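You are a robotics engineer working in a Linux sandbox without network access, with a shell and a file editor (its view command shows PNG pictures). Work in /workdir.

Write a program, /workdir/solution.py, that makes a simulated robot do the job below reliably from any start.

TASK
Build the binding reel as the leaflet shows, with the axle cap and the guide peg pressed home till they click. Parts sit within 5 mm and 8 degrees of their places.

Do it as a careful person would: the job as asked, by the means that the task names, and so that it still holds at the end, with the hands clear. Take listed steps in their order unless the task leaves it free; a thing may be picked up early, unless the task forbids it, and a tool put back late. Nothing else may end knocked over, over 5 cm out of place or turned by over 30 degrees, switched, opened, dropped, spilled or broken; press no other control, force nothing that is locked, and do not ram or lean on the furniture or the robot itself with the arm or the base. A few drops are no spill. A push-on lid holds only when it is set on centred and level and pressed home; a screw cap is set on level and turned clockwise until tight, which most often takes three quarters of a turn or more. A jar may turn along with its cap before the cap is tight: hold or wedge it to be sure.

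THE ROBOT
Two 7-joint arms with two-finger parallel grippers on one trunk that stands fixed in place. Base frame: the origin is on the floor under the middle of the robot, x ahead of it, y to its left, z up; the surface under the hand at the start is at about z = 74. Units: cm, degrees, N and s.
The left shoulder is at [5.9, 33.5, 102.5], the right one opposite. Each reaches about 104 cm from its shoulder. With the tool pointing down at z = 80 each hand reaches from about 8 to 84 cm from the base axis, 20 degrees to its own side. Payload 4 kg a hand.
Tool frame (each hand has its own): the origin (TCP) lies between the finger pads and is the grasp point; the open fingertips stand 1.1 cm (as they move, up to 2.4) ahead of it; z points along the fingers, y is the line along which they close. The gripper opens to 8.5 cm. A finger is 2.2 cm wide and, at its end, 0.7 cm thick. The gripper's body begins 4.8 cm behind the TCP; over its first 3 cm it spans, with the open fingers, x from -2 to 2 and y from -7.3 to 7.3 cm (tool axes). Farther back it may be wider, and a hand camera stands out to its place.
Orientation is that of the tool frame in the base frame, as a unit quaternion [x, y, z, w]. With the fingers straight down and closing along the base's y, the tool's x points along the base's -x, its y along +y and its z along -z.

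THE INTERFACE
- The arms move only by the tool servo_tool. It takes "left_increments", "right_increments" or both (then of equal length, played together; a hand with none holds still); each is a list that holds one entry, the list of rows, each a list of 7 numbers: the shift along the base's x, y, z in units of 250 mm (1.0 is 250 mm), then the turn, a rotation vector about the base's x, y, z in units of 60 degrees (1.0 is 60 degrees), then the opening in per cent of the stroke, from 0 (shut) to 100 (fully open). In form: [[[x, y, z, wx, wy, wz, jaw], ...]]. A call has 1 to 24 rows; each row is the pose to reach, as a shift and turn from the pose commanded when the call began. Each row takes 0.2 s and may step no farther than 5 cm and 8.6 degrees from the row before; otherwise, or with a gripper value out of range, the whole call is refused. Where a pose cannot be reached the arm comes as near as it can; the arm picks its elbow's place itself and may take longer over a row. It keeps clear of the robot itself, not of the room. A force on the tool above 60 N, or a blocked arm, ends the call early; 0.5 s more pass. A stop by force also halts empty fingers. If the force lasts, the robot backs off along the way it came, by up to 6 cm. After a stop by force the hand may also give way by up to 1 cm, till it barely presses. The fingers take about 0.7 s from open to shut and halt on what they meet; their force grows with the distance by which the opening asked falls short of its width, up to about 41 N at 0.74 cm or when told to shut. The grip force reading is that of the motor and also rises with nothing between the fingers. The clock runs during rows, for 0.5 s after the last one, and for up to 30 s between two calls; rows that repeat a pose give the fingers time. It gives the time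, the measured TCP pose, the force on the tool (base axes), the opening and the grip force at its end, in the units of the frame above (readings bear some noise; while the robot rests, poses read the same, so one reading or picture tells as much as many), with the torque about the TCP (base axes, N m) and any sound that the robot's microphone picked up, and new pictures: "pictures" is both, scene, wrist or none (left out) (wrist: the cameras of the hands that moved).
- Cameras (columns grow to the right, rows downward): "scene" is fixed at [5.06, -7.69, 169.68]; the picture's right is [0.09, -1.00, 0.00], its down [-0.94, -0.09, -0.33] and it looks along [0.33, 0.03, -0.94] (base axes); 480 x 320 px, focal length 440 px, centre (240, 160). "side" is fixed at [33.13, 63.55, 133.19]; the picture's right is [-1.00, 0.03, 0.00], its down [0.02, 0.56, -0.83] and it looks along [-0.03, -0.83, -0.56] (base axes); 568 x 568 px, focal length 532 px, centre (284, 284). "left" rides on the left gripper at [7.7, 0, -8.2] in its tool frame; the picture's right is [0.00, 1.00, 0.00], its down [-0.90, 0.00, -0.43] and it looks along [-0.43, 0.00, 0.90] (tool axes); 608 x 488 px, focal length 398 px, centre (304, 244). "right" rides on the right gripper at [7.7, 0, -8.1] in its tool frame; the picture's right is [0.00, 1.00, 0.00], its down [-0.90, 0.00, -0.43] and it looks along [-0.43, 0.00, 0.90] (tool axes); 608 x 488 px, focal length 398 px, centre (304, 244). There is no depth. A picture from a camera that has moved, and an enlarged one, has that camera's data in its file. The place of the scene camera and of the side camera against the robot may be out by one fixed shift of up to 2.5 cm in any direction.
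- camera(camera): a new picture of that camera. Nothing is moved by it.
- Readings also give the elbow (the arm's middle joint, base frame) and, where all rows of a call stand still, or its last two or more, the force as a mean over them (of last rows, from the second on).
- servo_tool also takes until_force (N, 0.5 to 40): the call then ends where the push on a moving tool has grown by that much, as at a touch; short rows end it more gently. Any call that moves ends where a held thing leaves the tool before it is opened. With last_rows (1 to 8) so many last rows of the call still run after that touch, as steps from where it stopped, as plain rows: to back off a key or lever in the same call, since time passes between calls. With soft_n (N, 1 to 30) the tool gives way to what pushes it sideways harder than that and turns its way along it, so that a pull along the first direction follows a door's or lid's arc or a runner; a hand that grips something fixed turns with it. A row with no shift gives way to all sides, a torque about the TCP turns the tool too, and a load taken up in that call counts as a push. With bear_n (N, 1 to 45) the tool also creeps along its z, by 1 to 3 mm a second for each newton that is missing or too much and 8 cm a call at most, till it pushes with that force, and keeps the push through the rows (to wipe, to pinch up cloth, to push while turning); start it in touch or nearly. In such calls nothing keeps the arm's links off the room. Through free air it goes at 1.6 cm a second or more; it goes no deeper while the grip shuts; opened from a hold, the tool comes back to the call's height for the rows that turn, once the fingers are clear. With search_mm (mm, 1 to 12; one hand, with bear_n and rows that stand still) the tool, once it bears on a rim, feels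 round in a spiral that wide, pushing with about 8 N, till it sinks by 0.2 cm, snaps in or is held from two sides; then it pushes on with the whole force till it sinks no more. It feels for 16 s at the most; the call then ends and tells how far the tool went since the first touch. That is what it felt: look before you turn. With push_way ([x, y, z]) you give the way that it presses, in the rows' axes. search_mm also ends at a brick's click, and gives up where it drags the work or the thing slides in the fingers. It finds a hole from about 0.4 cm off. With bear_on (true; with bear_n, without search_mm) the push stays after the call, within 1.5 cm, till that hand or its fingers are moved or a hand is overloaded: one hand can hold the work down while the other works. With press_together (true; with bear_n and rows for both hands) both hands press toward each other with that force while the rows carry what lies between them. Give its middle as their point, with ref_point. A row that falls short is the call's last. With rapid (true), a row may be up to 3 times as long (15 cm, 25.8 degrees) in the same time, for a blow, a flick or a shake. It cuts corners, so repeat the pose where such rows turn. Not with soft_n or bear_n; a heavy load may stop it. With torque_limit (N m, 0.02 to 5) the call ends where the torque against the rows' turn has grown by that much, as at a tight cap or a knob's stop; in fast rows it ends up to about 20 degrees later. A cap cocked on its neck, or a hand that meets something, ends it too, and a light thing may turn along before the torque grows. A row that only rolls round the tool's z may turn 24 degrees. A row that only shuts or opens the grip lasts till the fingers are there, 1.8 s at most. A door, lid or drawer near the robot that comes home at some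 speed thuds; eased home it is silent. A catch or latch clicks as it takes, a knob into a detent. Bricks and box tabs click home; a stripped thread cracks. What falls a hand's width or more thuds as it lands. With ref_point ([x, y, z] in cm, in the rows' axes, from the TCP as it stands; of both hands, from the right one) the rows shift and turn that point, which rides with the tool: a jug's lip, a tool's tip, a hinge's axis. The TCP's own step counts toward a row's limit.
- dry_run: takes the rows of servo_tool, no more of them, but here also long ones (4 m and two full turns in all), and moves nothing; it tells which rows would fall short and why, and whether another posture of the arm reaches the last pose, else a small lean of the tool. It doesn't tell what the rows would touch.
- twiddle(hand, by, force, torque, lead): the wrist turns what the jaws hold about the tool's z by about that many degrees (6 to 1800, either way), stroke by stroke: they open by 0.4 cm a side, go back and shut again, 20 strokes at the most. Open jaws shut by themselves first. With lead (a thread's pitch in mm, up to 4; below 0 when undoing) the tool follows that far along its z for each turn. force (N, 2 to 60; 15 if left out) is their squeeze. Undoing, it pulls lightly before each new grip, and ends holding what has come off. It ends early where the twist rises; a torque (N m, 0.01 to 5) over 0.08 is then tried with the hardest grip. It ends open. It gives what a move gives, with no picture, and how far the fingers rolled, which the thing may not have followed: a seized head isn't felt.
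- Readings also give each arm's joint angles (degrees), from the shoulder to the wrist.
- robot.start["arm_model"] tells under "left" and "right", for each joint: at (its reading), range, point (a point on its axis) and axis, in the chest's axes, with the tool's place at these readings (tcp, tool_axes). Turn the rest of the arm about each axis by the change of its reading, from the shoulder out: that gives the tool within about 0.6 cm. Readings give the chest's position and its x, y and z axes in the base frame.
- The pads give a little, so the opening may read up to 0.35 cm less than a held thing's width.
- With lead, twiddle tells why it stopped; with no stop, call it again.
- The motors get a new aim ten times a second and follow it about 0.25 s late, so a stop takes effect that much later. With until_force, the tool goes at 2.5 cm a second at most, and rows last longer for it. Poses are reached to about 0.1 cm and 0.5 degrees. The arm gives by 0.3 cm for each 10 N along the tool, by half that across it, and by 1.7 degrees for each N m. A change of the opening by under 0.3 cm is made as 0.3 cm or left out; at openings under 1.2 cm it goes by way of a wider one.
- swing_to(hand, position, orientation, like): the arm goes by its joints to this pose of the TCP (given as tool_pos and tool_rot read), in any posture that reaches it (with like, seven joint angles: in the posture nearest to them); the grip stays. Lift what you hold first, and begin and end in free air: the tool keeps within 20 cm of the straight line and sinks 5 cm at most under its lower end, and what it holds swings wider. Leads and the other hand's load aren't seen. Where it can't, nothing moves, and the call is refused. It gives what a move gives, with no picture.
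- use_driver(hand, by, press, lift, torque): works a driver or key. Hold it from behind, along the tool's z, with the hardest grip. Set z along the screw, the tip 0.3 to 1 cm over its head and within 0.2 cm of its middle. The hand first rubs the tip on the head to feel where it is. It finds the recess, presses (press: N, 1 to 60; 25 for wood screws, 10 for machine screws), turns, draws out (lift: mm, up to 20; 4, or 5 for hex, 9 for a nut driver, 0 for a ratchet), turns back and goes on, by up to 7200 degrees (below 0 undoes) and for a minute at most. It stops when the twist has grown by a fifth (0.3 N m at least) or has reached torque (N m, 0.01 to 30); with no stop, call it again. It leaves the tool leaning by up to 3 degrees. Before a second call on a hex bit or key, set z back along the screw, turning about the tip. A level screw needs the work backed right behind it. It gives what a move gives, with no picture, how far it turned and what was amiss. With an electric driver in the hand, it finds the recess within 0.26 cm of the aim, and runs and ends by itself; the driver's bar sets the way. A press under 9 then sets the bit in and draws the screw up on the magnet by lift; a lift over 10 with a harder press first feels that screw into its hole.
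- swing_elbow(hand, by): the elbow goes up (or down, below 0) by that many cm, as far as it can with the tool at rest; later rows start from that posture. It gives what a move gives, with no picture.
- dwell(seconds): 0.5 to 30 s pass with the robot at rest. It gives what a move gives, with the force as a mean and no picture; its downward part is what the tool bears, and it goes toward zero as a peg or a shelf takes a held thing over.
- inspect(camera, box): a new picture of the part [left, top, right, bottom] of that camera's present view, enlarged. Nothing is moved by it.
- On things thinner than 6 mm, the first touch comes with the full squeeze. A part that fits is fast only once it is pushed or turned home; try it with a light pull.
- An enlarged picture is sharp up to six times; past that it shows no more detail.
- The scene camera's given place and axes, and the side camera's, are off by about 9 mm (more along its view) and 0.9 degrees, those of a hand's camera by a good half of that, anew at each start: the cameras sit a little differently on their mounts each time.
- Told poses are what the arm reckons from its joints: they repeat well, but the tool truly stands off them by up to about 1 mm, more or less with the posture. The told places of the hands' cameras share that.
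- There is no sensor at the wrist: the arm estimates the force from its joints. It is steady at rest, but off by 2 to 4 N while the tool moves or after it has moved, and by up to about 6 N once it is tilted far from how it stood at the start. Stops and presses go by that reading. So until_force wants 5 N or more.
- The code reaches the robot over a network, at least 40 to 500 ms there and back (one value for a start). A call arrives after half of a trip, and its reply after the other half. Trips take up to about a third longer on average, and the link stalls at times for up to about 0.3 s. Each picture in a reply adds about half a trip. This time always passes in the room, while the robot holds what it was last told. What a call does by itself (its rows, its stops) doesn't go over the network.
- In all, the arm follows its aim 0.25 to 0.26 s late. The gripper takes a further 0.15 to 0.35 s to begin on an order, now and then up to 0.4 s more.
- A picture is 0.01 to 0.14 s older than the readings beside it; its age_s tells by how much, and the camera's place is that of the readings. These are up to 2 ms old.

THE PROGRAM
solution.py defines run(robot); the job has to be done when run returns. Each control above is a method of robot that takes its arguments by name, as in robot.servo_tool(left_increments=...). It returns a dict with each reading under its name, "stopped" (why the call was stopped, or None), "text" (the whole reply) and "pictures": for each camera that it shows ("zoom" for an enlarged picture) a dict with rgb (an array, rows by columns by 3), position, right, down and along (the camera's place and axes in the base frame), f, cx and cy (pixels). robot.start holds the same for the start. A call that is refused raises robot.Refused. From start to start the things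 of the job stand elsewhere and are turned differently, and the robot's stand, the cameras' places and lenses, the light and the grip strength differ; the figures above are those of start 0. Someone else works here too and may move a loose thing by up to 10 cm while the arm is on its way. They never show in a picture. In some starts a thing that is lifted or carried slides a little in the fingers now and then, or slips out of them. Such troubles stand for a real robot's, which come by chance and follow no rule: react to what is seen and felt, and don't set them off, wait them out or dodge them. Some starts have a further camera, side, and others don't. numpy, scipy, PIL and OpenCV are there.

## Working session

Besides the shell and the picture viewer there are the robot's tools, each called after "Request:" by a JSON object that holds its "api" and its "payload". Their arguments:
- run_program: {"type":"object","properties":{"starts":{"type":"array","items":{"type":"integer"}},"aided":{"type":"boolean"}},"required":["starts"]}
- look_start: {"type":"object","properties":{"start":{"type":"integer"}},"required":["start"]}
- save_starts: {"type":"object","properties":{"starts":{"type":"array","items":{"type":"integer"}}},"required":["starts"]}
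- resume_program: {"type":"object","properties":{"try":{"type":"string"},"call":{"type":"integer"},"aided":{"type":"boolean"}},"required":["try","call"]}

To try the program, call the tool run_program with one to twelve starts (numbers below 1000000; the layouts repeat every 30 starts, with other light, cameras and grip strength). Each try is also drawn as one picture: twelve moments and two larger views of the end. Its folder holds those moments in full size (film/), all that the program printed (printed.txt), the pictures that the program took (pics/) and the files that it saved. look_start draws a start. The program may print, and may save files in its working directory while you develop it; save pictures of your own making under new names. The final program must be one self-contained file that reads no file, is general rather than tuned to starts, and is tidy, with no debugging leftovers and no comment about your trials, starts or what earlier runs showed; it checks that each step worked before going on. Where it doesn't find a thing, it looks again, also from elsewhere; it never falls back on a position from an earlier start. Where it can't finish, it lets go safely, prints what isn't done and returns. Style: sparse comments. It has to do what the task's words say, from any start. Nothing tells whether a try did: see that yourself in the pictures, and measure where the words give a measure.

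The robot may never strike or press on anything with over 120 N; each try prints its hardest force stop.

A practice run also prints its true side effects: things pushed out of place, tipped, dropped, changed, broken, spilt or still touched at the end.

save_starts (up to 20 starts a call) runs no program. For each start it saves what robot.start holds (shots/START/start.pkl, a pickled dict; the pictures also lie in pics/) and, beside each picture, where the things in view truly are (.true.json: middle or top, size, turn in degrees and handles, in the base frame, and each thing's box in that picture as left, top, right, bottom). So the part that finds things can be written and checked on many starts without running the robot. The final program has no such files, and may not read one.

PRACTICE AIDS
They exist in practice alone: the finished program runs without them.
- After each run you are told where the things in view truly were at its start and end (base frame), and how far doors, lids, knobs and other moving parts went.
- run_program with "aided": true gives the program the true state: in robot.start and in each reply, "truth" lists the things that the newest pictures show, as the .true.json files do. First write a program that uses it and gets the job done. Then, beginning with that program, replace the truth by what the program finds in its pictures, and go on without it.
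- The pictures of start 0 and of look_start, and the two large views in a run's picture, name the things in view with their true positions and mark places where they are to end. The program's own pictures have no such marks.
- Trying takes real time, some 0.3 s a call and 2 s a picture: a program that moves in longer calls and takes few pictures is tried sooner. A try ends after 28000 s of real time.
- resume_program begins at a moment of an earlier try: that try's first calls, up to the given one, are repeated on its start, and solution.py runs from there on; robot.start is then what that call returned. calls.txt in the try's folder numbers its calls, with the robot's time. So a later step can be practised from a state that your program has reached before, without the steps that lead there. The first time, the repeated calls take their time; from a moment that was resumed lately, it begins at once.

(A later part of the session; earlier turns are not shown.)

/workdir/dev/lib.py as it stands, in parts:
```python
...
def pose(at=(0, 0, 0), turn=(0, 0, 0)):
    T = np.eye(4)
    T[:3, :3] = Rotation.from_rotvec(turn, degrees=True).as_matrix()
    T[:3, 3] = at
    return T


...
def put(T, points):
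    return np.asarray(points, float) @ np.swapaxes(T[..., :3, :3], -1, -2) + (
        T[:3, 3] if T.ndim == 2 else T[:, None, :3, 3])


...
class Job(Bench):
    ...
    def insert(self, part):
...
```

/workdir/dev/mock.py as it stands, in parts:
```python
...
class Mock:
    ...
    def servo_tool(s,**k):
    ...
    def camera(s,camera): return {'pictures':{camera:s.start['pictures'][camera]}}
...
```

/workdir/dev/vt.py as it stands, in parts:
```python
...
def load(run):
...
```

```bash
cd /workdir; cat dev/wrap.py dev/build.py dev/tr.sh dev/fm.py dev/mock.py dev/mockall.sh; cat solution.py
```

```text
"""dev wrapper: logs calls, fits and overlays. Output -> trace.txt, fits/*.jpg, log.pkl"""
import sys,os,time,pickle,traceback
sys.path.insert(0,'/workdir/dev')
import lib
from lib import *
np.set_printoptions(precision=2,suppress=True,linewidth=200)
def six(T): return np.r_[T[:3,3],turn_of(T)]
class Log:
    def __init__(s,robot):
        s._r=robot; s.start=robot.start; s.Refused=robot.Refused; s.n=0; s.t=0; s.truth={}; s.hook=None
    def __getattr__(s,n):
        def f(**k):
            if s.hook: k=s.hook(n,k) or k
            s.n+=1
            r=getattr(s._r,n)(**k); s.t=r.get('t',s.t); s.last=r
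            if n=='dry_run' and 'would fall' in r['text']: say('   dry:',r['text'][:140])
            if r.get('truth'): s.truth=r['truth']
            if r.get('stopped'): say('   stop:',r['stopped'][:110])
            if r.get('heard'): say('   heard:',r['heard'])
            if 'search_mm' in k: say('   search:',r['text'][:200].replace('\n',' | '))
            return r
        return f
F=None; ROB=None; JOB=None; DEPTH=0; NFIT=0
def say(*a):
    print('%4d %6.1f'%(ROB.n,ROB.t),' '*DEPTH,*a,file=F,flush=True)
def overlay(fit):
    ims=[]
    for v in fit.views:
        uv=fit.outline(v,9999)[0]; im=v.rgb.copy()
        for p in uv: cv2.circle(im,tuple((p*16).round().astype(int)),9,(255,0,255),-1,cv2.LINE_AA,4)
        ims.append(cv2.resize(im,(608,488)))
    while len(ims)>2 and len(ims)%4: ims.append(ims[0]*0)
    return np.hstack(ims) if len(ims)<=2 else cv2.resize(np.vstack([np.hstack(ims[i:i+4]) for i in range(0,len(ims),4)]),None,fx=.6,fy=.6,interpolation=cv2.INTER_AREA)
def short(a):
    if isinstance(a,Body): return a.name
    if isinstance(a,np.ndarray) and a.shape==(4,4):
        L=inv(JOB.board.local)@a; return 'P%s lean%.0f cam%.0f'%(L[:3,3].round(1),angle(a[:3,2],-Z),yaw_of(L))
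    if isinstance(a,Plan): return 'plan(%s c%.1f w%.1f)'%(a.hand,a.grip.cost,a.grip.width)
    if isinstance(a,(float,np.floating)): return '%.2f'%a
    if isinstance(a,tuple): return '('+' '.join(map(short,a))+')'
    if isinstance(a,list) or callable(a) or isinstance(a,np.ndarray) and a.size>3: return '.'
    return str(a)
def trace(cls,name,enter=True):
    old=getattr(cls,name)
    def f(self,*a,**k):
        global DEPTH
        t=time.process_time()
        if enter: say(name,*map(short,a))
        DEPTH+=1
        try: r=old(self,*a,**k)
        finally: DEPTH-=1
        if r is not None or not enter: say(name,*(() if enter else map(short,a)),'->',short(r),'cpu%.1f'%(time.process_time()-t))
        return r
    setattr(cls,name,f)
def patch():
    run0=Fit.run
    def frun(self,*a,**k):
        global NFIT
        pre=[f.local for f in self.frames]
        r=run0(self,*a,**k); NFIT+=1
        q=' '.join('%s:%.2f/%.0f'%(b.name[:7],self.quality[b],self.extent[b]) for b in self.shown if self.extent[b]>0)
        mv=' '.join('%s%s'%(getattr(f,'name','lens')[:6],(x*s).round(2)) for f,x,s in zip(self.frames,self.x,self.slack) if not isinstance(f,View) and (abs(x*s)[:3].max()>.12 or abs(x*s)[3:].max()>1.2))
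        say('fit#%d'%NFIT,q,'|',mv)
        cv2.imwrite('fits/%03d.jpg'%NFIT,overlay(self)[...,::-1],[1,88])
        return r
    Fit.run=frun
    for n in ('survey','mount','fetch','take','insert','watch','align','advance','secure','push_home','snap','release','set_base','park','hunt_stand','reach_for','brace','recover','find','regrip','review','set_down','regard'):
        if hasattr(Job,n): trace(Job,n)
    for n in ('measure','plan','find_board','refit'): trace(Job,n,False)
    tr0=Job.travel
    def travel(self,hand,goal):
        t=time.process_time(); t0=ROB.t
        try: tr0(self,hand,goal)
        finally: say('travel',hand,short(goal),'j',self.joints[hand].round().astype(int),'elbow y %.0f'%(self.elbows[hand][1]-self.board.local[1,3]),'%.0fs cpu%.1f'%(ROB.t-t0,time.process_time()-t))
    Job.travel=travel
    sv0=Job.servo
    def servo(self,paths,**o):
        sv0(self,paths,**o)
        if sys._getframe(1).f_code.co_name=='snap' or o:
            B=inv(self.base.world(self.tools)) if self.things else np.eye(4)
            say('  servo',o,*['%s %s F%s'%(h[0],put(B,self.tools[h][:3,3]),(B[:3,:3]@self.forces[h]).round(0)) for h in paths])
    Job.servo=servo
    st0=Job.settle
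    def settle(self,hand,goal,point,way,within):
        seq=[]; c0=self.call
        def call(n,**k):
            c0(n,**k); now=self.tools[hand]; seq.append('%s/%.1f'%(((put(now,point)-put(goal,point))*100).round().astype(int),apart(now,goal)[1]))
        self.call=call
        try: st0(self,hand,goal,point,way,within)
        finally: del self.call; say('  settle',len(seq),seq[-1:])
    Job.settle=settle
    fo0=Job.follow
    def follow(self,hand,path,**o):
        j0=self.joints[hand]
        try: return fo0(self,hand,path,**o)
        except Trouble:
            say('follow failed: from',j0,'to',short(path[-1]),self.posture(hand,path[-1])[0].round(),'at',short(self.tools[hand]),self.joints[hand],'other',short(self.tools[OTHER[hand]]),[k for k in ROB.last if not k.startswith(('left','right','chest'))])
            if os.environ.get('DRY',1):
                k=int(np.argmin([sum(apart(T,self.tools[hand])) for T in path])); rest=path[k:k+12]; now=self.tools[hand]
                r=ROB.dry_run(**{hand+'_increments':[[np.r_[(T-now)[:3,3]/25,turn_of(T@inv(now))/60,0].tolist() for T in rest]]}); say('dry',{a:b for a,b in r.items() if a!='text'},r['text'][:500])
            raise
    Job.follow=follow
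    init0=Job.__init__
    def init(self,robot):
        global JOB
        JOB=self; init0(self,robot)
    Job.__init__=init
    ti=Trouble.__init__
    def tinit(self,*a):
        Exception.__init__(self,*a); say('!!',type(self).__name__,*a)
    Trouble.__init__=tinit
def main(robot,extra=None):
    global F,ROB
    os.makedirs('fits',exist_ok=True); F=open('trace.txt','w'); ROB=Log(robot); patch()
    if extra: extra(sys.modules[__name__])
    t=time.time()
    try: lib.run(ROB)
    except Exception: say(traceback.format_exc()); print(traceback.format_exc()[-600:])
    print('calls',ROB.n,'t %.0f'%ROB.t,'real %.0f'%(time.time()-t),'cpu %.0f'%time.process_time(),'done',len(JOB.done))
import glob,sys
src=''.join(open(f).read() for f in sorted(glob.glob('/workdir/src/*.py')))
open('/workdir/dev/lib.py','w').write(src)
if 'final' in sys.argv: open('/workdir/solution.py','w').write(src)
#!/bin/bash
# tr.sh run start-pattern [n] : trace without repeated fits
f=$(ls -d /workdir/runs/$1*|head -1)/trace.txt
sed -n "/${2:-mount}/,\$p" $f | awk '{ if ($3 ~ /^fit#/) {last=$0; next} if (last!="") print last; last=""; print }' | sed 's/  */ /g; s/ cpu[0-9.]*//' | cut -c1-${4:-170} | head -${3:-60}
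"""fm.py run n n n -> /tmp/m.png of fit overlays"""
import sys,cv2,glob,numpy as np
d=glob.glob(f'/workdir/runs/{sys.argv[1]}*')[0]
ims=[cv2.imread(f'{d}/fits/{int(n):03d}.jpg') for n in sys.argv[2:]]
w=max(i.shape[1] for i in ims)
cv2.imwrite('/tmp/m.png',np.vstack([np.pad(i,((0,0),(0,w-i.shape[1]),(0,0))) for i in ims]))
"""kinematic mock with perfect vision, for testing the planners"""
import sys,pickle,subprocess,time,json,glob,traceback,os
subprocess.run([sys.executable,'/workdir/dev/build.py'])
sys.path.insert(0,'/workdir/dev')
import lib, wrap
from lib import *
HOLD={k:v[0][:2] for k,v in PACKING.items()}
def truth(s):
    T={}
    for f in glob.glob(f'/workdir/shots/{s}/pics/*.true.json'):
        d=json.load(open(f)); d=d if isinstance(d,list) else d.get('things',d)
        for x in d: T[x['name']]=x
    return T
class Mock:
    class Refused(Exception): pass
    def __init__(s,n):
        s.start=pickle.load(open(f'/workdir/shots/{n}/start.pkl','rb')); s.st=dict(s.start); s.T=truth(n); s.job=None; s.width={}
    def put(s,h,T):
        j=s.job; q,e,w=j.posture(h,T)
        s.st.update({h+'_tool_pos':T[:3,3].tolist(),h+'_tool_rot':Rotation.from_matrix(T[:3,:3]).as_quat().tolist(),h+'_joint angles':q,h+'_elbow':e})
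    def servo_tool(s,**k):
        for h in HANDS:
            if h+'_increments' in k:
                rows=np.array(k[h+'_increments'][0]); assert len(rows)<=24
                P=[pose()]+[pose(r[:3]*25,r[3:6]*60) for r in rows]
                for a,b in zip(P,P[1:]): d=apart(a,b); assert d[0]<=5 and d[1]<=8.6,d
                r=rows[-1]; now=s.job.tools[h]; T=pose(turn=r[3:6]*60)@now; T[:3,3]=now[:3,3]+r[:3]*25; s.put(h,T)
                s.st[h+'_opening']=max(r[6]*.085,s.width.get(h,0)); s.st['t']+=.2*len(rows)+.5
        s.st['heard']='snap' if sys._getframe(4).f_code.co_name=='snap' or sys._getframe(5).f_code.co_name=='snap' else None
        return dict(s.st)
    def swing_to(s,hand,position,orientation,like):
        s.put(hand,pose(position,Rotation.from_quat(orientation).as_rotvec(degrees=True))); return dict(s.st)
    def dry_run(s,**k): return {'text':'ok'}
    def swing_elbow(s,**k): return dict(s.st)
    def camera(s,camera): return {'pictures':{camera:s.start['pictures'][camera]}}
    def inspect(s,camera,box): return s.camera(camera)
def install():
    def frun(self,*a,**k):
        self.quality={b:1. for b in self.shown}; self.extent={b:99. for b in self.shown}; self.score=1; return self
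    Fit.run=frun
    def fb(self,views):
        T=M.T; d=np.array(T['upright holder']['centre'])-T['disc holder']['centre']; yaw=np.degrees(np.arctan2(d[1],d[0]))
        o=np.mean([np.array(T[k]['centre'])-put(spin(Z,yaw),[*v,0]) for k,v in HOLD.items() if k in T],0); o[2]=74.8
        self.board.local=pose(o,Z*yaw); x=T['reel base']; self.base.rest_on(self.board,pose((*x['centre'][:2],74.8),Z*x['yaw'])); return True
    Job.find_board=fb; Job.hunt_stand=lambda *a:True; Job.face_base=lambda *a:None
    t0=Job.take
    def take(self,part,plan):
        M.width[plan.hand]=plan.grip.width
        try: t0(self,part,plan)
        except Trouble: M.width[plan.hand]=0; raise
    Job.take=take
    d0=Job.draw_back
    def db(self,hand,grip): M.width[hand]=0; d0(self,hand,grip)
    Job.draw_back=db
    s0=Job.snap
    def snap(self,part,hand,gap=0):
        s0(self,part,hand,gap); self.clicked=True
        if self.held: self.move(self.held.hand,self.station(part,0))
    Job.snap=snap
    i0=Job.__init__
    def init(self,robot): M.job=self; i0(self,robot)
    Job.__init__=init
    wrap.overlay=lambda fit: np.zeros((2,2,3),np.uint8); cv2.imwrite=lambda *a:0
    install.said=wrap.say
    wrap.say=lambda *a: None if str(a[0]).startswith('fit#') else install.said(*a)
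    wrap.patch()
def play(n,tag=''):
    global M
    M=Mock(n); wrap.F=open(f'/tmp/mock{n}{tag}.txt','w'); wrap.ROB=wrap.Log(M); t=time.time()
    try: lib.run(wrap.ROB)
    except Exception: print(traceback.format_exc()[-900:])
    print(n,'board',M.job.board.local[:2,3].round(),'done',len(M.job.done),'t %.0f'%M.st['t'],'real %.0f'%(time.time()-t),flush=True)
if __name__=='__main__':
    install()
    for n in sys.argv[1:]: play(int(n))
cd /workdir; export OMP_NUM_THREADS=1 OPENBLAS_NUM_THREADS=1; (python3 dev/mock.py $(seq 0 14) > /tmp/a.txt 2>&1 &  sleep 2; python3 dev/mock.py $(seq 15 29) > /tmp/b.txt 2>&1; wait); cat /tmp/a.txt /tmp/b.txt | cut -c1-150 | grep -v "done 8"; grep -h "plan .*->" /tmp/mock?.txt /tmp/mock??.txt | awk '{print $4,$(NF-3),$(NF-2),$(NF-1)}' | sort | uniq -c;  grep -c park /tmp/mock?.txt | tr '\n' ' '
import sys; sys.path.insert(0,'/workdir/dev')
import wrap
def run(robot): wrap.main(robot)
```

```bash
cd /workdir; dev/tr.sh 022_start4 "mount peg" 140 200
```

```text
 362 423.2 mount peg
 362 423.2 fetch peg
 362 423.2 plan peg P[-4. -9.5 0.6] lean90 cam-0 . (0 0.82 3.45) -> plan(left c0.0 w1.8)
 362 423.2 take peg plan(left c0.0 w1.8)
 366 431.6 travel left P[-4. -9.5 17. ] lean0 cam45 j [ 34 24 -11 101 6 55 0] elbow y 24 6s
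 367 431.6 fit#81 peg hol:0.97/20 peg:0.67/11 | 
 367 431.6 refit peg holder . -> True
 367 431.6 fit#82 peg:0.89/11 peg hol:0.97/20 | 
 369 435.8 servo {'until_force': 9} l [ -4.98 -14.61 8.19] F[ 0. -1. 0.]
 372 438.3 settle 3 ['[ 3 5 -1]/0.2']
 373 439.5 insert peg
 373 439.5 watch peg
 378 446.9 travel left P[-3.6 -0.7 12.1] lean0 cam45 j [ 29 36 -10 91 7 54 6] elbow y 21 2s
 378 446.9 watch peg
 380 446.9 fit#86 base:0.78/38 upright:1.00/5 disc:0.96/15 disc:0.87/32 roll:0.88/12 cap:0.96/2 peg:0.93/19 | disc[-0.07 -0.02 0.03 0. -0.01 -1.34] roll[ 0.21 -0.02 0.16 0. -0.56 -0.34]
 380 446.9 measure peg 0.10 -> (3.38 0.02 1.03)
 380 446.9 align peg 1.65
 384 452.8 settle 4 ['[-3 2 1]/0.3']
 386 452.8 fit#87 base:0.89/31 upright:1.00/5 disc:0.92/13 disc:0.86/27 roll:0.82/10 peg:0.94/16 | roll[ 0.02 -0.02 0.15 0. -0.2 0.04]
 386 452.8 measure peg -> (1.62 0.07 0.39)
 392 458.4 settle 6 ['[-4 -2 1]/0.0']
 394 458.4 fit#88 base:0.87/32 upright:1.00/5 disc:0.94/13 disc:0.86/27 roll:0.83/10 peg:0.94/17 | roll[ 0.02 -0.03 0.15 0. -0.25 0.06]
 394 458.4 measure peg -> (1.67 0.03 0.14)
 394 458.4 advance peg 0.60
 395 461.6 servo {'until_force': 7} l [-4.49 -5.77 9.35] F[ 1. -2. 4.]
 397 461.6 fit#89 base:0.85/32 upright:1.00/4 disc:0.94/11 disc:0.85/23 roll:0.78/6 peg:0.94/14 | roll[-0.05 -0.04 0.13 0. -0.02 0.71]
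 397 461.6 measure peg -> (0.63 0.07 0.82)
 397 461.6 advance -> 0.63
 397 461.6 snap peg left
 398 463.2 servo {} l [-4.47 -5.8 9.3 ] F[ 1. -1. 6.]
 399 464.3 servo {} l [-4.46 -5.8 9.3 ] F[ 1. -1. 6.]
 400 465.3 servo {} l [-4.45 -5.77 9.24] F[ 0. -1. 9.]
 401 466.3 servo {} l [-4.44 -5.77 9.24] F[ 0. -1. 9.]
 402 467.3 servo {} l [-4.45 -5.77 9.19] F[ 1. -1. 9.]
 403 468.3 servo {} l [-4.43 -5.73 9.18] F[ 0. -2. 10.]
 404 469.3 servo {} l [-4.43 -5.73 9.18] F[ 0. -2. 11.]
 405 470.4 servo {} l [-4.42 -5.72 9.18] F[-0. -2. 13.]
 406 471.4 servo {} l [-4.42 -5.72 9.18] F[-0. -2. 13.]
 407 472.4 servo {} l [-4.41 -5.7 9.17] F[-1. -3. 15.]
 408 473.4 servo {} l [-4.39 -5.68 9.17] F[-1. -3. 16.]
 409 474.4 servo {} l [-4.38 -5.66 9.17] F[-0. -3. 18.]
 410 475.4 servo {} l [-4.38 -5.65 9.17] F[-0. -2. 18.]
 411 476.4 servo {} l [-4.37 -5.64 9.16] F[-1. -3. 20.]
 412 477.5 servo {} l [-4.36 -5.61 9.15] F[-1. -3. 21.]
 413 478.5 servo {} l [-4.32 -5.57 9.12] F[-1. -4. 23.]
 414 479.5 servo {} l [-4.31 -5.55 9.11] F[-1. -3. 22.]
 415 480.5 servo {} l [-4.31 -5.55 9.08] F[ 1. -3. 23.]
 416 481.6 servo {} l [-4.3 -5.55 9.05] F[ 0. -3. 23.]
 417 482.6 servo {} l [-4.29 -5.53 8.91] F[ 1. -3. 23.]
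 418 483.6 servo {} l [-4.29 -5.53 8.9 ] F[ 1. -3. 23.]
 419 484.6 servo {} l [-4.28 -5.53 8.81] F[-0. -4. 23.]
 420 485.6 servo {} l [-4.25 -5.51 8.7 ] F[-0. -2. 24.]
 421 486.6 servo {} l [-4.26 -5.51 8.7 ] F[-0. -2. 24.]
 422 487.6 servo {} l [-4.26 -5.51 8.59] F[-0. -2. 24.]
 423 488.7 servo {} l [-4.25 -5.49 8.48] F[ 1. -3. 24.]
 424 489.7 servo {} l [-4.23 -5.48 8.42] F[-1. -2. 24.]
 425 490.7 servo {} l [-4.26 -5.49 8.32] F[-0. -1. 24.]
 426 491.7 servo {} l [-4.23 -5.46 8.21] F[ 1. -3. 23.]
 427 492.7 servo {} l [-4.24 -5.46 8.21] F[ 1. -3. 23.]
 428 493.7 servo {} l [-4.24 -5.47 8.09] F[-0. -2. 23.]
 429 494.7 servo {} l [-4.22 -5.48 7.99] F[-1. -2. 24.]
 430 495.8 servo {} l [-4.22 -5.46 7.86] F[ 1. -2. 23.]
 431 497.2 servo {} l [-4.45 -5.65 7.87] F[3. 0. 4.]
 431 497.2 release base
 433 500.4 secure peg
 435 500.4 fit#93 base:0.86/42 upright:1.00/2 disc:1.00/5 disc:0.97/25 roll:0.87/7 cap:1.00/1 peg:0.67/22 | peg[-0.87 0. 0.03 0. -0.37 0.22]
 435 500.4 measure peg 0.10 -> (0.02 0.03 0.37)
 435 500.4 push_home peg
 435 500.4 reach_for . peg [-0. -0. -1.] 0.02
 438 505.9 travel left P[-3.6 -0.7 12.8] lean0 cam62 j [32 35 -6 90 4 55 -9] elbow y 20 2s
 439 506.9 settle 1 ['[3 0 2]/0.1']
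 439 506.9 reach_for -> left
 439 506.9 snap peg left 0.30
 440 508.1 servo {} l [-4.53 -5.8 11.13] F[0. 0. 2.]
 441 509.1 servo {} l [-4.51 -5.78 11.13] F[0. 0. 4.]
 442 510.1 servo {} l [-4.48 -5.74 11.12] F[ 1. -0. 5.]
 443 511.1 servo {} l [-4.43 -5.7 11.12] F[ 0. -1. 8.]
 444 512.2 servo {} l [-4.44 -5.7 11.12] F[ 1. -1. 7.]
 445 513.2 servo {} l [-4.44 -5.7 11.12] F[ 1. -1. 9.]
 446 514.2 servo {} l [-4.43 -5.69 11.12] F[ 1. -2. 11.]
 447 515.2 servo {} l [-4.41 -5.7 11.12] F[-1. -1. 12.]
 448 516.2 servo {} l [-4.4 -5.68 11.11] F[-1. -2. 14.]
 449 517.2 servo {} l [-4.4 -5.67 11.11] F[-1. -2. 14.]
 450 518.2 servo {} l [-4.38 -5.66 11.11] F[-2. -2. 16.]
 451 519.3 servo {} l [-4.38 -5.65 11.11] F[-0. -2. 17.]
 452 520.3 servo {} l [-4.38 -5.66 11.1 ] F[-1. -2. 19.]
 453 521.3 servo {} l [-4.38 -5.67 11.09] F[-1. -3. 21.]
 454 522.3 servo {} l [-4.37 -5.65 11.09] F[-1. -3. 21.]
 455 523.3 servo {} l [-4.36 -5.65 11.09] F[-2. -3. 23.]
 456 524.3 servo {} l [-4.34 -5.65 11.08] F[-2. -3. 24.]
 457 525.4 servo {} l [-4.32 -5.63 11.07] F[-2. -3. 26.]
 458 526.4 servo {} l [-4.3 -5.62 11.07] F[-2. -3. 26.]
 459 527.4 servo {} l [-4.3 -5.61 11.06] F[-1. -3. 27.]
 460 528.4 servo {} l [-4.29 -5.61 11.06] F[-2. -3. 29.]
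 461 529.4 servo {} l [-4.28 -5.59 11.06] F[-2. -3. 31.]
 462 530.4 servo {} l [-4.28 -5.59 11.06] F[-2. -4. 31.]
 463 531.4 servo {} l [-4.28 -5.6 11.07] F[-2. -4. 33.]
 464 532.5 servo {} l [-4.28 -5.6 11.07] F[-2. -6. 34.]
 465 533.5 servo {} l [-4.28 -5.6 11.07] F[-3. -5. 36.]
 466 534.5 servo {} l [-4.28 -5.6 11.06] F[-4. -6. 38.]
 467 535.5 servo {} l [-4.28 -5.59 11.06] F[-4. -6. 38.]
 468 536.5 servo {} l [-4.27 -5.59 11.06] F[-4. -6. 40.]
 469 537.6 servo {} l [-4.27 -5.59 11.05] F[-4. -6. 42.]
 470 538.6 servo {} l [-4.27 -5.59 11.05] F[-5. -7. 43.]
 471 539.6 servo {} l [-4.27 -5.58 11.05] F[-5. -7. 43.]
 472 540.6 servo {} l [-4.26 -5.58 11.05] F[-5. -7. 45.]
 473 541.6 servo {} l [-4.26 -5.58 11.04] F[-5. -8. 47.]
 474 542.6 servo {} l [-4.26 -5.58 11.04] F[-5. -7. 48.]
 475 543.7 servo {} l [-4.26 -5.58 11.03] F[-5. -7. 48.]
 476 544.7 servo {} l [-4.26 -5.57 11.03] F[-5. -8. 50.]
 477 545.7 servo {} l [-4.26 -5.57 11.02] F[-5. -8. 52.]
 478 546.9 stop: stopped in row 4 (left hand): the force on the tool passed its limit at 60 N (the readings are from after the 
 478 546.9 heard: snap
 478 546.9 servo {} l [-4.29 -5.61 10.69] F[0. 0. 2.]
 481 548.4 fit#94 base:0.81/41 upright:1.00/3 disc:0.96/7 disc:0.97/27 roll:0.88/7 cap:0.99/5 peg:0.87/23 | base[ 0.15 -0. 0. 0. 0. -0.29]
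 481 548.4 measure peg 0.10 -> (0.11 0.01 0.21)
 481 548.4 park left
 483 551.6 park -> True
 483 551.6 park right
 487 559.4 park -> True
```

```bash
cd /workdir; dev/tr.sh 022_start1 "mount cap" 60 220; sed -n 283,296p runs/022_start1/calls.txt | cut -c1-400; ls runs/022_start1 runs/022_start1/film
```

```text
 281 356.8 mount cap
 281 356.8 fetch cap
 281 356.8 plan cap P[-16. -7.5 2. ] lean180 cam-0 . (0 0.85 3.50) -> plan(left c0.0 w2.4)
 281 356.8 take cap plan(left c0.0 w2.4)
 285 364.6 travel left P[-19.1 -7.5 12.2] lean15 cam180 j [ 8 20 21 125 -32 45 -53] elbow y 21 5s
 286 364.6 fit#76 roll re:1.00/20 cap:0.94/11 | 
 286 364.6 refit roll rest . -> True
 286 364.6 fit#77 cap:0.94/11 roll re:1.00/20 | 
 288 369.2 servo {'until_force': 9} l [-17.59 -12.58 3.6 ] F[-0. 1. 1.]
 290 370.9 settle 2 ['[-1 -2 -3]/0.4']
 293 374.6 !! Missing the cap was not gripped
283 360.1 s dry_run
284 363.1 s servo_tool
285 364.6 s servo_tool
286 364.7 s inspect
287 366.2 s servo_tool
288 369.2 s servo_tool
289 370.1 s servo_tool
290 370.9 s servo_tool
291 372.1 s servo_tool
292 373.2 s servo_tool
293 374.6 s servo_tool
runs/022_start1:
calls.txt
film
film.png
fits
pics
printed.txt
solution.py
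trace.txt

runs/022_start1/film:
00_0s.png
01_31s.png
02_49s.png
03_78s.png
04_95s.png
05_121s.png
06_143s.png
07_178s.png
08_212s.png
09_265s.png
10_310s.png
11_375s.png
```

```bash
cd /workdir; cp solution.py dev/stub.py; cat > solution.py <<'EOF'
import numpy as np
def run(robot):
    s=robot.start
    print(s['left_tool_pos'],s['left_opening'],s['left_grasp_force'])
    robot.camera(camera='left')
    r=robot.servo_tool(left_increments=[[[0,0,0,0,0,0,1.06/8.5*100]]],pictures='wrist')
    print(r['t'],r['left_opening'],r['left_grasp_force'],r['left_wrist_force'],r['left_tool_pos'],r['stopped'])
    for k in range(2):
        r=robot.servo_tool(left_increments=[[[0,0,0,0,0,0,1.06/8.5*100]]*3],pictures='wrist')
        print(r['t'],r['left_opening'],r['left_grasp_force'],r['left_wrist_force'],r['left_tool_pos'],r['stopped'])
EOF
```

```text
(no output)
```

Request:
{"api": "resume_program", "payload": {"try": "022_start1", "call": 290}}

```text
start 1: the program ran to its end; ended at 375 s after 4 calls; force stops 0; side effects: reel trough is still touched; picture: runs/023_start1/film.png
truly, at the start (base frame, cm): reel base middle [50.4, 9.6, 76.1], turned -91.0 degrees; reel upright middle [53.7, -8.6, 80.8], turned -91.0 degrees; reel upright middle [53.6, -14.2, 80.8], turned -91.0 degrees; crank axle middle [37.6, -9.8, 79.0], turned -89.0 degrees; reel disc middle [54.1, 33.6, 79.6], turned 2.0 degrees; reel disc middle [54.1, 29.6, 79.6], turned 2.0 degrees; coral binding roll middle [38.2, 34.7, 78.3], turned 63.0 degrees; axle cap middle [38.1, 26.7, 76.8], turned 168.0 degrees; guide peg middle [35.9, 14.8, 79.0], turned -91.0 degrees; axle rest middle [37.7, -8.3, 78.0], turned -91.0 degrees; disc holder middle [54.1, 31.6, 76.1],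 turned -91.0 degrees; roll rest middle [38.1, 30.7, 75.3], turned -91.0 degrees; upright holder middle [53.6, -11.4, 75.6], turned -91.0 degrees; blue project board middle [45.4, 10.7, 74.4], turned -91.0 degrees; peg holder middle [35.9, 14.8, 75.8], turned -91.0 degrees; binding reel leaflet middle [77.6, -3.0, 87.3], turned -91.0 degrees
truly, at the end (base frame, cm): reel base middle [50.4, 9.6, 76.1], turned -91.0 degrees; reel upright middle [50.3, 7.6, 81.0], turned -91.0 degrees; reel upright middle [50.3, 2.1, 81.0], turned -91.0 degrees; crank axle middle [50.3, 5.9, 82.7], turned 7.0 degrees; reel disc middle [50.4, 12.4, 84.5], turned 9.0 degrees; reel disc middle [50.4, 8.5, 84.5], turned 113.0 degrees; coral binding roll middle [50.4, 10.4, 84.5], turned 178.0 degrees; axle cap middle [38.0, 26.7, 76.8], turned -1.0 degrees; guide peg middle [35.9, 14.8, 79.0], turned -91.0 degrees; roll rest middle [38.0, 30.7, 75.3], turned -91.0 degrees; peg holder middle [35.9, 14.8, 75.8], turned -91.0 degrees; upright holder middle [53.6, -11.5, 75.6], turned -91.0 degrees; disc holder middle [54.1, 31.6, 76.1], turned -91.0 degrees; blue project board middle [45.4, 10.7, 74.4], turned -91.0 degrees; axle rest middle [37.7, -8.3, 78.0], turned -91.0 degrees; binding reel leaflet middle [77.6, -3.0, 87.3], turned -91.0 degrees
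[37.95, 27.23, 78.19] 3.86 0.1
372.4 3.08 31.3 [0.9, -0.2, 2.1] [37.94, 27.24, 78.21] None
373.7 3.08 31.0 [0.9, -0.3, 1.9] [37.95, 27.24, 78.21] None
375.0 3.08 31.1 [0.9, -0.3, 2.1] [37.95, 27.24, 78.21] None
```

```bash
cd /workdir; ls runs/023_start1 runs/023_start1/pics; python3 - <<'EOF'
import cv2,glob,numpy as np
fs=sorted(glob.glob('runs/023_start1/pics/*left.png'))[-4:]
print(fs)
ims=[cv2.imread(f) for f in fs[:2]]
cv2.imwrite('/tmp/m.png',np.hstack(ims))
EOF
```

```text
runs/023_start1:
calls.txt
film
film.png
pics
printed.txt
solution.py

runs/023_start1/pics:
330_left.json
330_left.png
331_left.json
331_left.png
332_left.json
332_left.png
333_left.json
333_left.png
['runs/023_start1/pics/330_left.png', 'runs/023_start1/pics/331_left.png', 'runs/023_start1/pics/332_left.png', 'runs/023_start1/pics/333_left.png']
```

View /tmp/m.png

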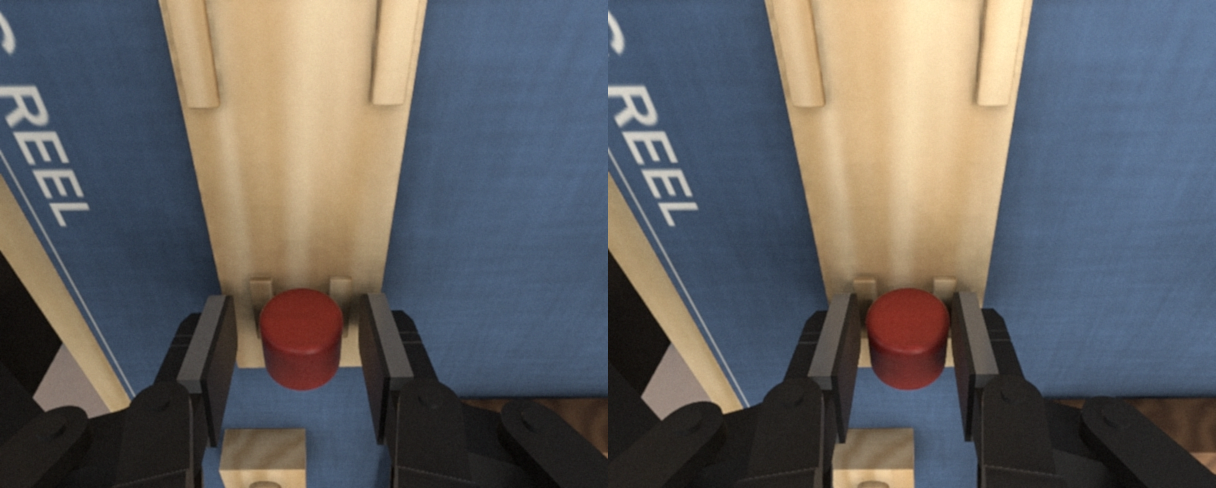

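```bash
cd /workdir; python3 - <<'EOF'
import json,numpy as np,cv2,sys
sys.path.insert(0,'dev')
from lib import *
c=json.load(open('runs/023_start1/pics/330_left.json')); print(c)
def ray(u,v,z):
    d=np.array(c['right'])*(u-c['cx'])/c['f']+np.array(c['down'])*(v-c['cy'])/c['f']+np.array(c['along'])
    p=np.array(c['position']); q=p+d*(z-p[2])/d[2]
    return put(inv(pose((38.1,30.7,74.8),Z*-91)),q).round(2)
for n,(u,v,z) in dict(plateL=(240,366,75.6),plateR=(362,366,75.6),capL0=(249,279,75.9),capL1=(272,279,75.9),capR0=(330,279,75.9),capR1=(351,279,75.9),capRend=(348,337,75.9),
   rollL0=(190,106,75.9),rollL1=(217,106,75.9),rollR0=(372,104,75.9),rollR1=(403,104,75.9)).items(): print(n,ray(u,v,z))
im=cv2.imread('runs/023_start1/pics/330_left.png')[250:400,200:400]
cv2.imwrite('/tmp/m.png',cv2.resize(im,None,fx=4,fy=4,interpolation=cv2.INTER_CUBIC))
EOF
grep -h -A12 '"roll rest"' shots/1/pics/*left.true.json | tr -d ' \n' | cut -c1-400
```

```text
{'position': [38.0, 36.71, 84.15], 'right': [0.9999, -0.0113, -0.0043], 'down': [-0.0059, -0.7657, 0.6431], 'along': [-0.0105, -0.6431, -0.7657], 'f': 398.0, 'cx': 304.0, 'cy': 244.0, 'age_s': 0.101}
plateL [ 7.23 -2.58  0.8 ]
plateR [7.17 2.03 0.8 ]
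capL0 [ 2.28 -1.8   1.1 ]
capL1 [ 2.27 -1.12  1.1 ]
capR0 [2.25 0.57 1.1 ]
capR1 [2.24 1.18 1.1 ]
capRend [5.   1.31 1.1 ]
rollL0 [-2.84 -2.61  1.1 ]
rollL1 [-2.84 -2.05  1.1 ]
rollR0 [-2.91  1.2   1.1 ]
rollR1 [-2.91  1.85  1.1 ]
{"time_s":0.0,"things":[{"name":"reelbase","centre":[50.4,9.6,76.1],"size":[20.0,15.0,2.6],"yaw":-91.0,"tilt":0,"foot_top_z":[74.8,77.4],"box":[0,113,94,262]},{"name":"reelupright","centre":[53.7,-8.6,80.8],"size":[1.2,5.0,11.2],"yaw":-91.0,"tilt":0,"foot_top_z":[75.2,86.4]},{"name":"reelupright","centre":[53.6,-14.2,80.8],"size":[1.2,5.0,11.2],"yaw":-91.0,"tilt":0,"foot_top_z":[75.2,86.4]},{"name
```

View /tmp/m.png

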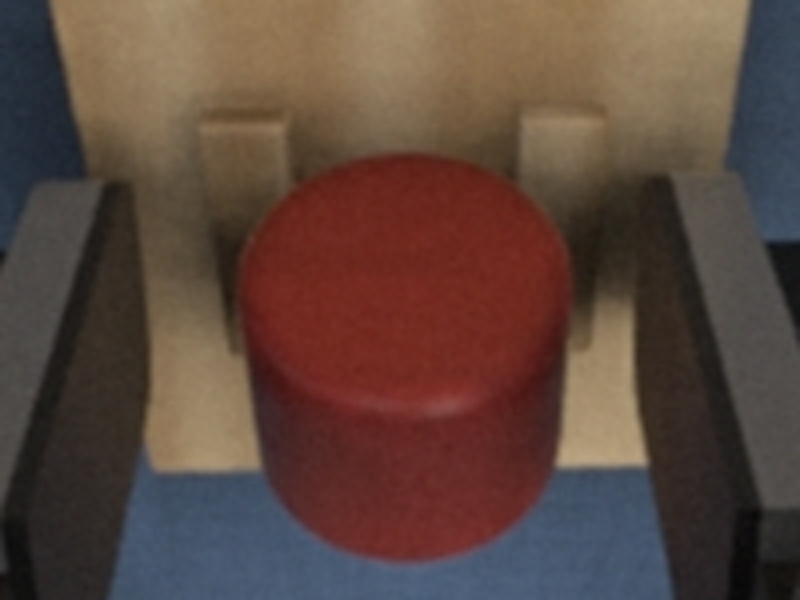

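```bash
cd /workdir; cp dev/stub.py solution.py; dev/tr.sh 022_start4 "mount cap" 62 170 | grep -v settle | tail -42; grep -h -o '"name": *"reel disc"[^}]*' shots/1/pics/000_scene.true.json | head -2; python3 -c "
import json
d=json.load(open('/workdir/shots/1/pics/000_scene.true.json'))
for t in d['things']: print(t['name'],t['size'])"
```

```text
 324 384.3 measure cap -> (1.68 0.04 0.88)
 324 384.3 brace .
 324 384.3 reach_for . axle [ 0.03 1. -0. ] 0 .
 326 388.3 travel right P[13.1 5. 11.6] lean10 cam-0 j [ 17 34 -1 96 -12 47 -102] elbow y -27 4s
 328 390.1 reach_for -> right
 329 391.1 servo {'until_force': 8} r [10.21 -0.03 11.65] F[1. 2. 1.]
 329 391.1 advance cap 1
 330 392.8 servo {'until_force': 8} l [-5.8 -0. 11.19] F[0. 0. 0.]
 332 392.8 fit#78 base:1.00/16 upright:1.00/0 upright:0.99/5 axle:0.55/1 disc:0.82/10 cap:1.00/6 | uprigh[-0.01 -0. 0. 0.02 -1.21 0.01] axle[ 0. -0. -0. -1.62 0. -0.07] g
 332 392.8 measure cap 0.10 -> (0.87 0.09 1.64)
 332 392.8 advance -> 0.87
 332 392.8 snap cap left
 333 394.3 servo {} l [-5.63 -0.07 11.22] F[0. 0. 0.] r [10.29 -0.01 11.64] F[1. 2. 1.]
 334 395.4 servo {} l [-5.53 -0.01 11.21] F[-1. -2. -1.] r [10.29 -0.02 11.64] F[1. 2. 1.]
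 335 396.4 servo {} l [-5.47 0.05 11.22] F[-0. -2. -1.] r [10.29 -0.02 11.64] F[1. 2. 1.]
 336 397.4 servo {} l [-5.4 -0.04 11.23] F[ 0. -1. -1.] r [10.28 -0.01 11.64] F[1. 2. 1.]
 337 398.4 servo {} l [-5.31 0.03 11.23] F[-0. -1. -1.] r [10.29 -0.02 11.64] F[1. 2. 1.]
 338 399.4 servo {} l [-5.25 -0.05 11.24] F[-1. -1. -2.] r [10.29 -0.01 11.64] F[1. 2. 1.]
 339 400.4 servo {} l [-5.14 0.01 11.22] F[-0. -0. -2.] r [10.29 -0.02 11.64] F[1. 2. 1.]
 340 401.5 servo {} l [-5.06 0.01 11.24] F[-1. -0. -1.] r [10.33 -0.02 11.63] F[1. 2. 1.]
 341 402.5 servo {} l [-5.05 0. 11.23] F[-2. -0. -1.] r [10.33 -0.02 11.64] F[2. 2. 1.]
 342 403.5 servo {} l [-5.02 0. 11.23] F[-3. -1. -1.] r [10.37 0.01 11.61] F[3. 2. 1.]
 343 404.5 servo {} l [-5.02 0.01 11.23] F[-3. -1. -1.] r [10.37 0.01 11.61] F[3. 2. 1.]
 344 405.5 servo {} l [-4.91 0.05 11.24] F[-4. -1. 0.] r [10.48 0.02 11.64] F[4. 2. 1.]
 345 406.6 servo {} l [-4.9 0.06 11.25] F[-5. -0. -0.] r [10.48 0.01 11.63] F[4. 2. 1.]
 346 407.6 servo {} l [-4.91 0.08 11.26] F[-6. 0. -2.] r [10.45 0.01 11.62] F[6. 2. 1.]
 347 408.6 servo {} l [-4.93 0.08 11.26] F[-6. 0. -1.] r [10.44 0.03 11.61] F[6. 2. 1.]
 348 409.6 servo {} l [-4.91 0.11 11.22] F[-9. 0. 1.] r [10.45 0.05 11.62] F[8. 2. 2.]
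 349 410.6 servo {} l [-4.94 0.11 11.22] F[-10. 0. 0.] r [10.37 0.04 11.59] F[9. 2. 2.]
 350 411.6 servo {} l [-4.91 0.12 11.25] F[-10. -1. 0.] r [10.4 0.03 11.57] F[10. 2. 2.]
 351 412.7 servo {} l [-4.94 0.14 11.24] F[-11. -1. 1.] r [10.36 0.04 11.57] F[11. 1. 3.]
 352 413.7 servo {} l [-4.91 0.15 11.21] F[-12. -1. 2.] r [10.38 0.03 11.62] F[11. 2. 2.]
 353 414.7 servo {} l [-4.97 0.17 11.27] F[-13. -1. 2.] r [10.34 0.06 11.58] F[13. 1. 2.]
 354 415.7 servo {} l [-4.96 0.2 11.26] F[-14. -1. 3.] r [10.33 0.05 11.58] F[14. 1. 3.]
 355 416.7 servo {} l [-4.95 0.17 11.26] F[-15. -1. 3.] r [10.34 0.04 11.57] F[14. 1. 3.]
 356 417.7 heard: snap
 356 417.7 servo {} l [-4.84 0.21 11.3 ] F[-18. -4. 5.] r [10.34 0.06 11.59] F[16. 2. 2.]
 357 419.2 servo {} l [-4.92 0.05 11.21] F[-1. 0. 1.] r [10.36 -0.01 11.64] F[2. 3. 1.]
 357 419.2 release base
 360 423.2 secure cap
 362 423.2 fit#79 base:1.00/21 disc:0.54/1 disc:0.89/29 roll:0.14/3 cap:0.94/11 | disc[-0.01 0.02 0.13 0. 0.06 -0.04] roll[-0.15 -0. -0.02 0. -0.04 -0. ]
 362 423.2 measure cap 0.10 -> (0.19 0.02 0.17)
"name": "reel disc", "centre": [54.1, 33.6, 79.6], "size": [8.9, 8.9, 0.6], "yaw": 2.0, "tilt": 90, "foot_top_z": [75.2, 84.1], "box": [119, 151, 129, 189]
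"name": "reel disc", "centre": [54.1, 29.6, 79.6], "size": [8.9, 8.9, 0.6], "yaw": 2.0, "tilt": 90, "foot_top_z": [75.2, 84.1], "box": [137, 149, 146, 187]
reel base [20.0, 15.0, 2.6]
reel upright [1.2, 5.0, 11.2]
reel upright [1.2, 5.0, 11.2]
crank axle [5.9, 2.1, 16.8]
reel disc [8.9, 8.9, 0.6]
reel disc [8.9, 8.9, 0.6]
coral binding roll [5.5, 5.5, 3.2]
axle cap [2.3, 2.3, 2.0]
guide peg [1.8, 1.8, 7.2]
axle rest [11.5, 5.0, 6.4]
disc holder [7.5, 9.0, 2.6]
roll rest [15.0, 5.0, 1.1]
upright holder [11.0, 7.0, 1.6]
blue project board [62.0, 31.0, 0.8]
peg holder [4.0, 4.0, 2.0]
binding reel leaflet [42.0, 19.3, 26.5]
```

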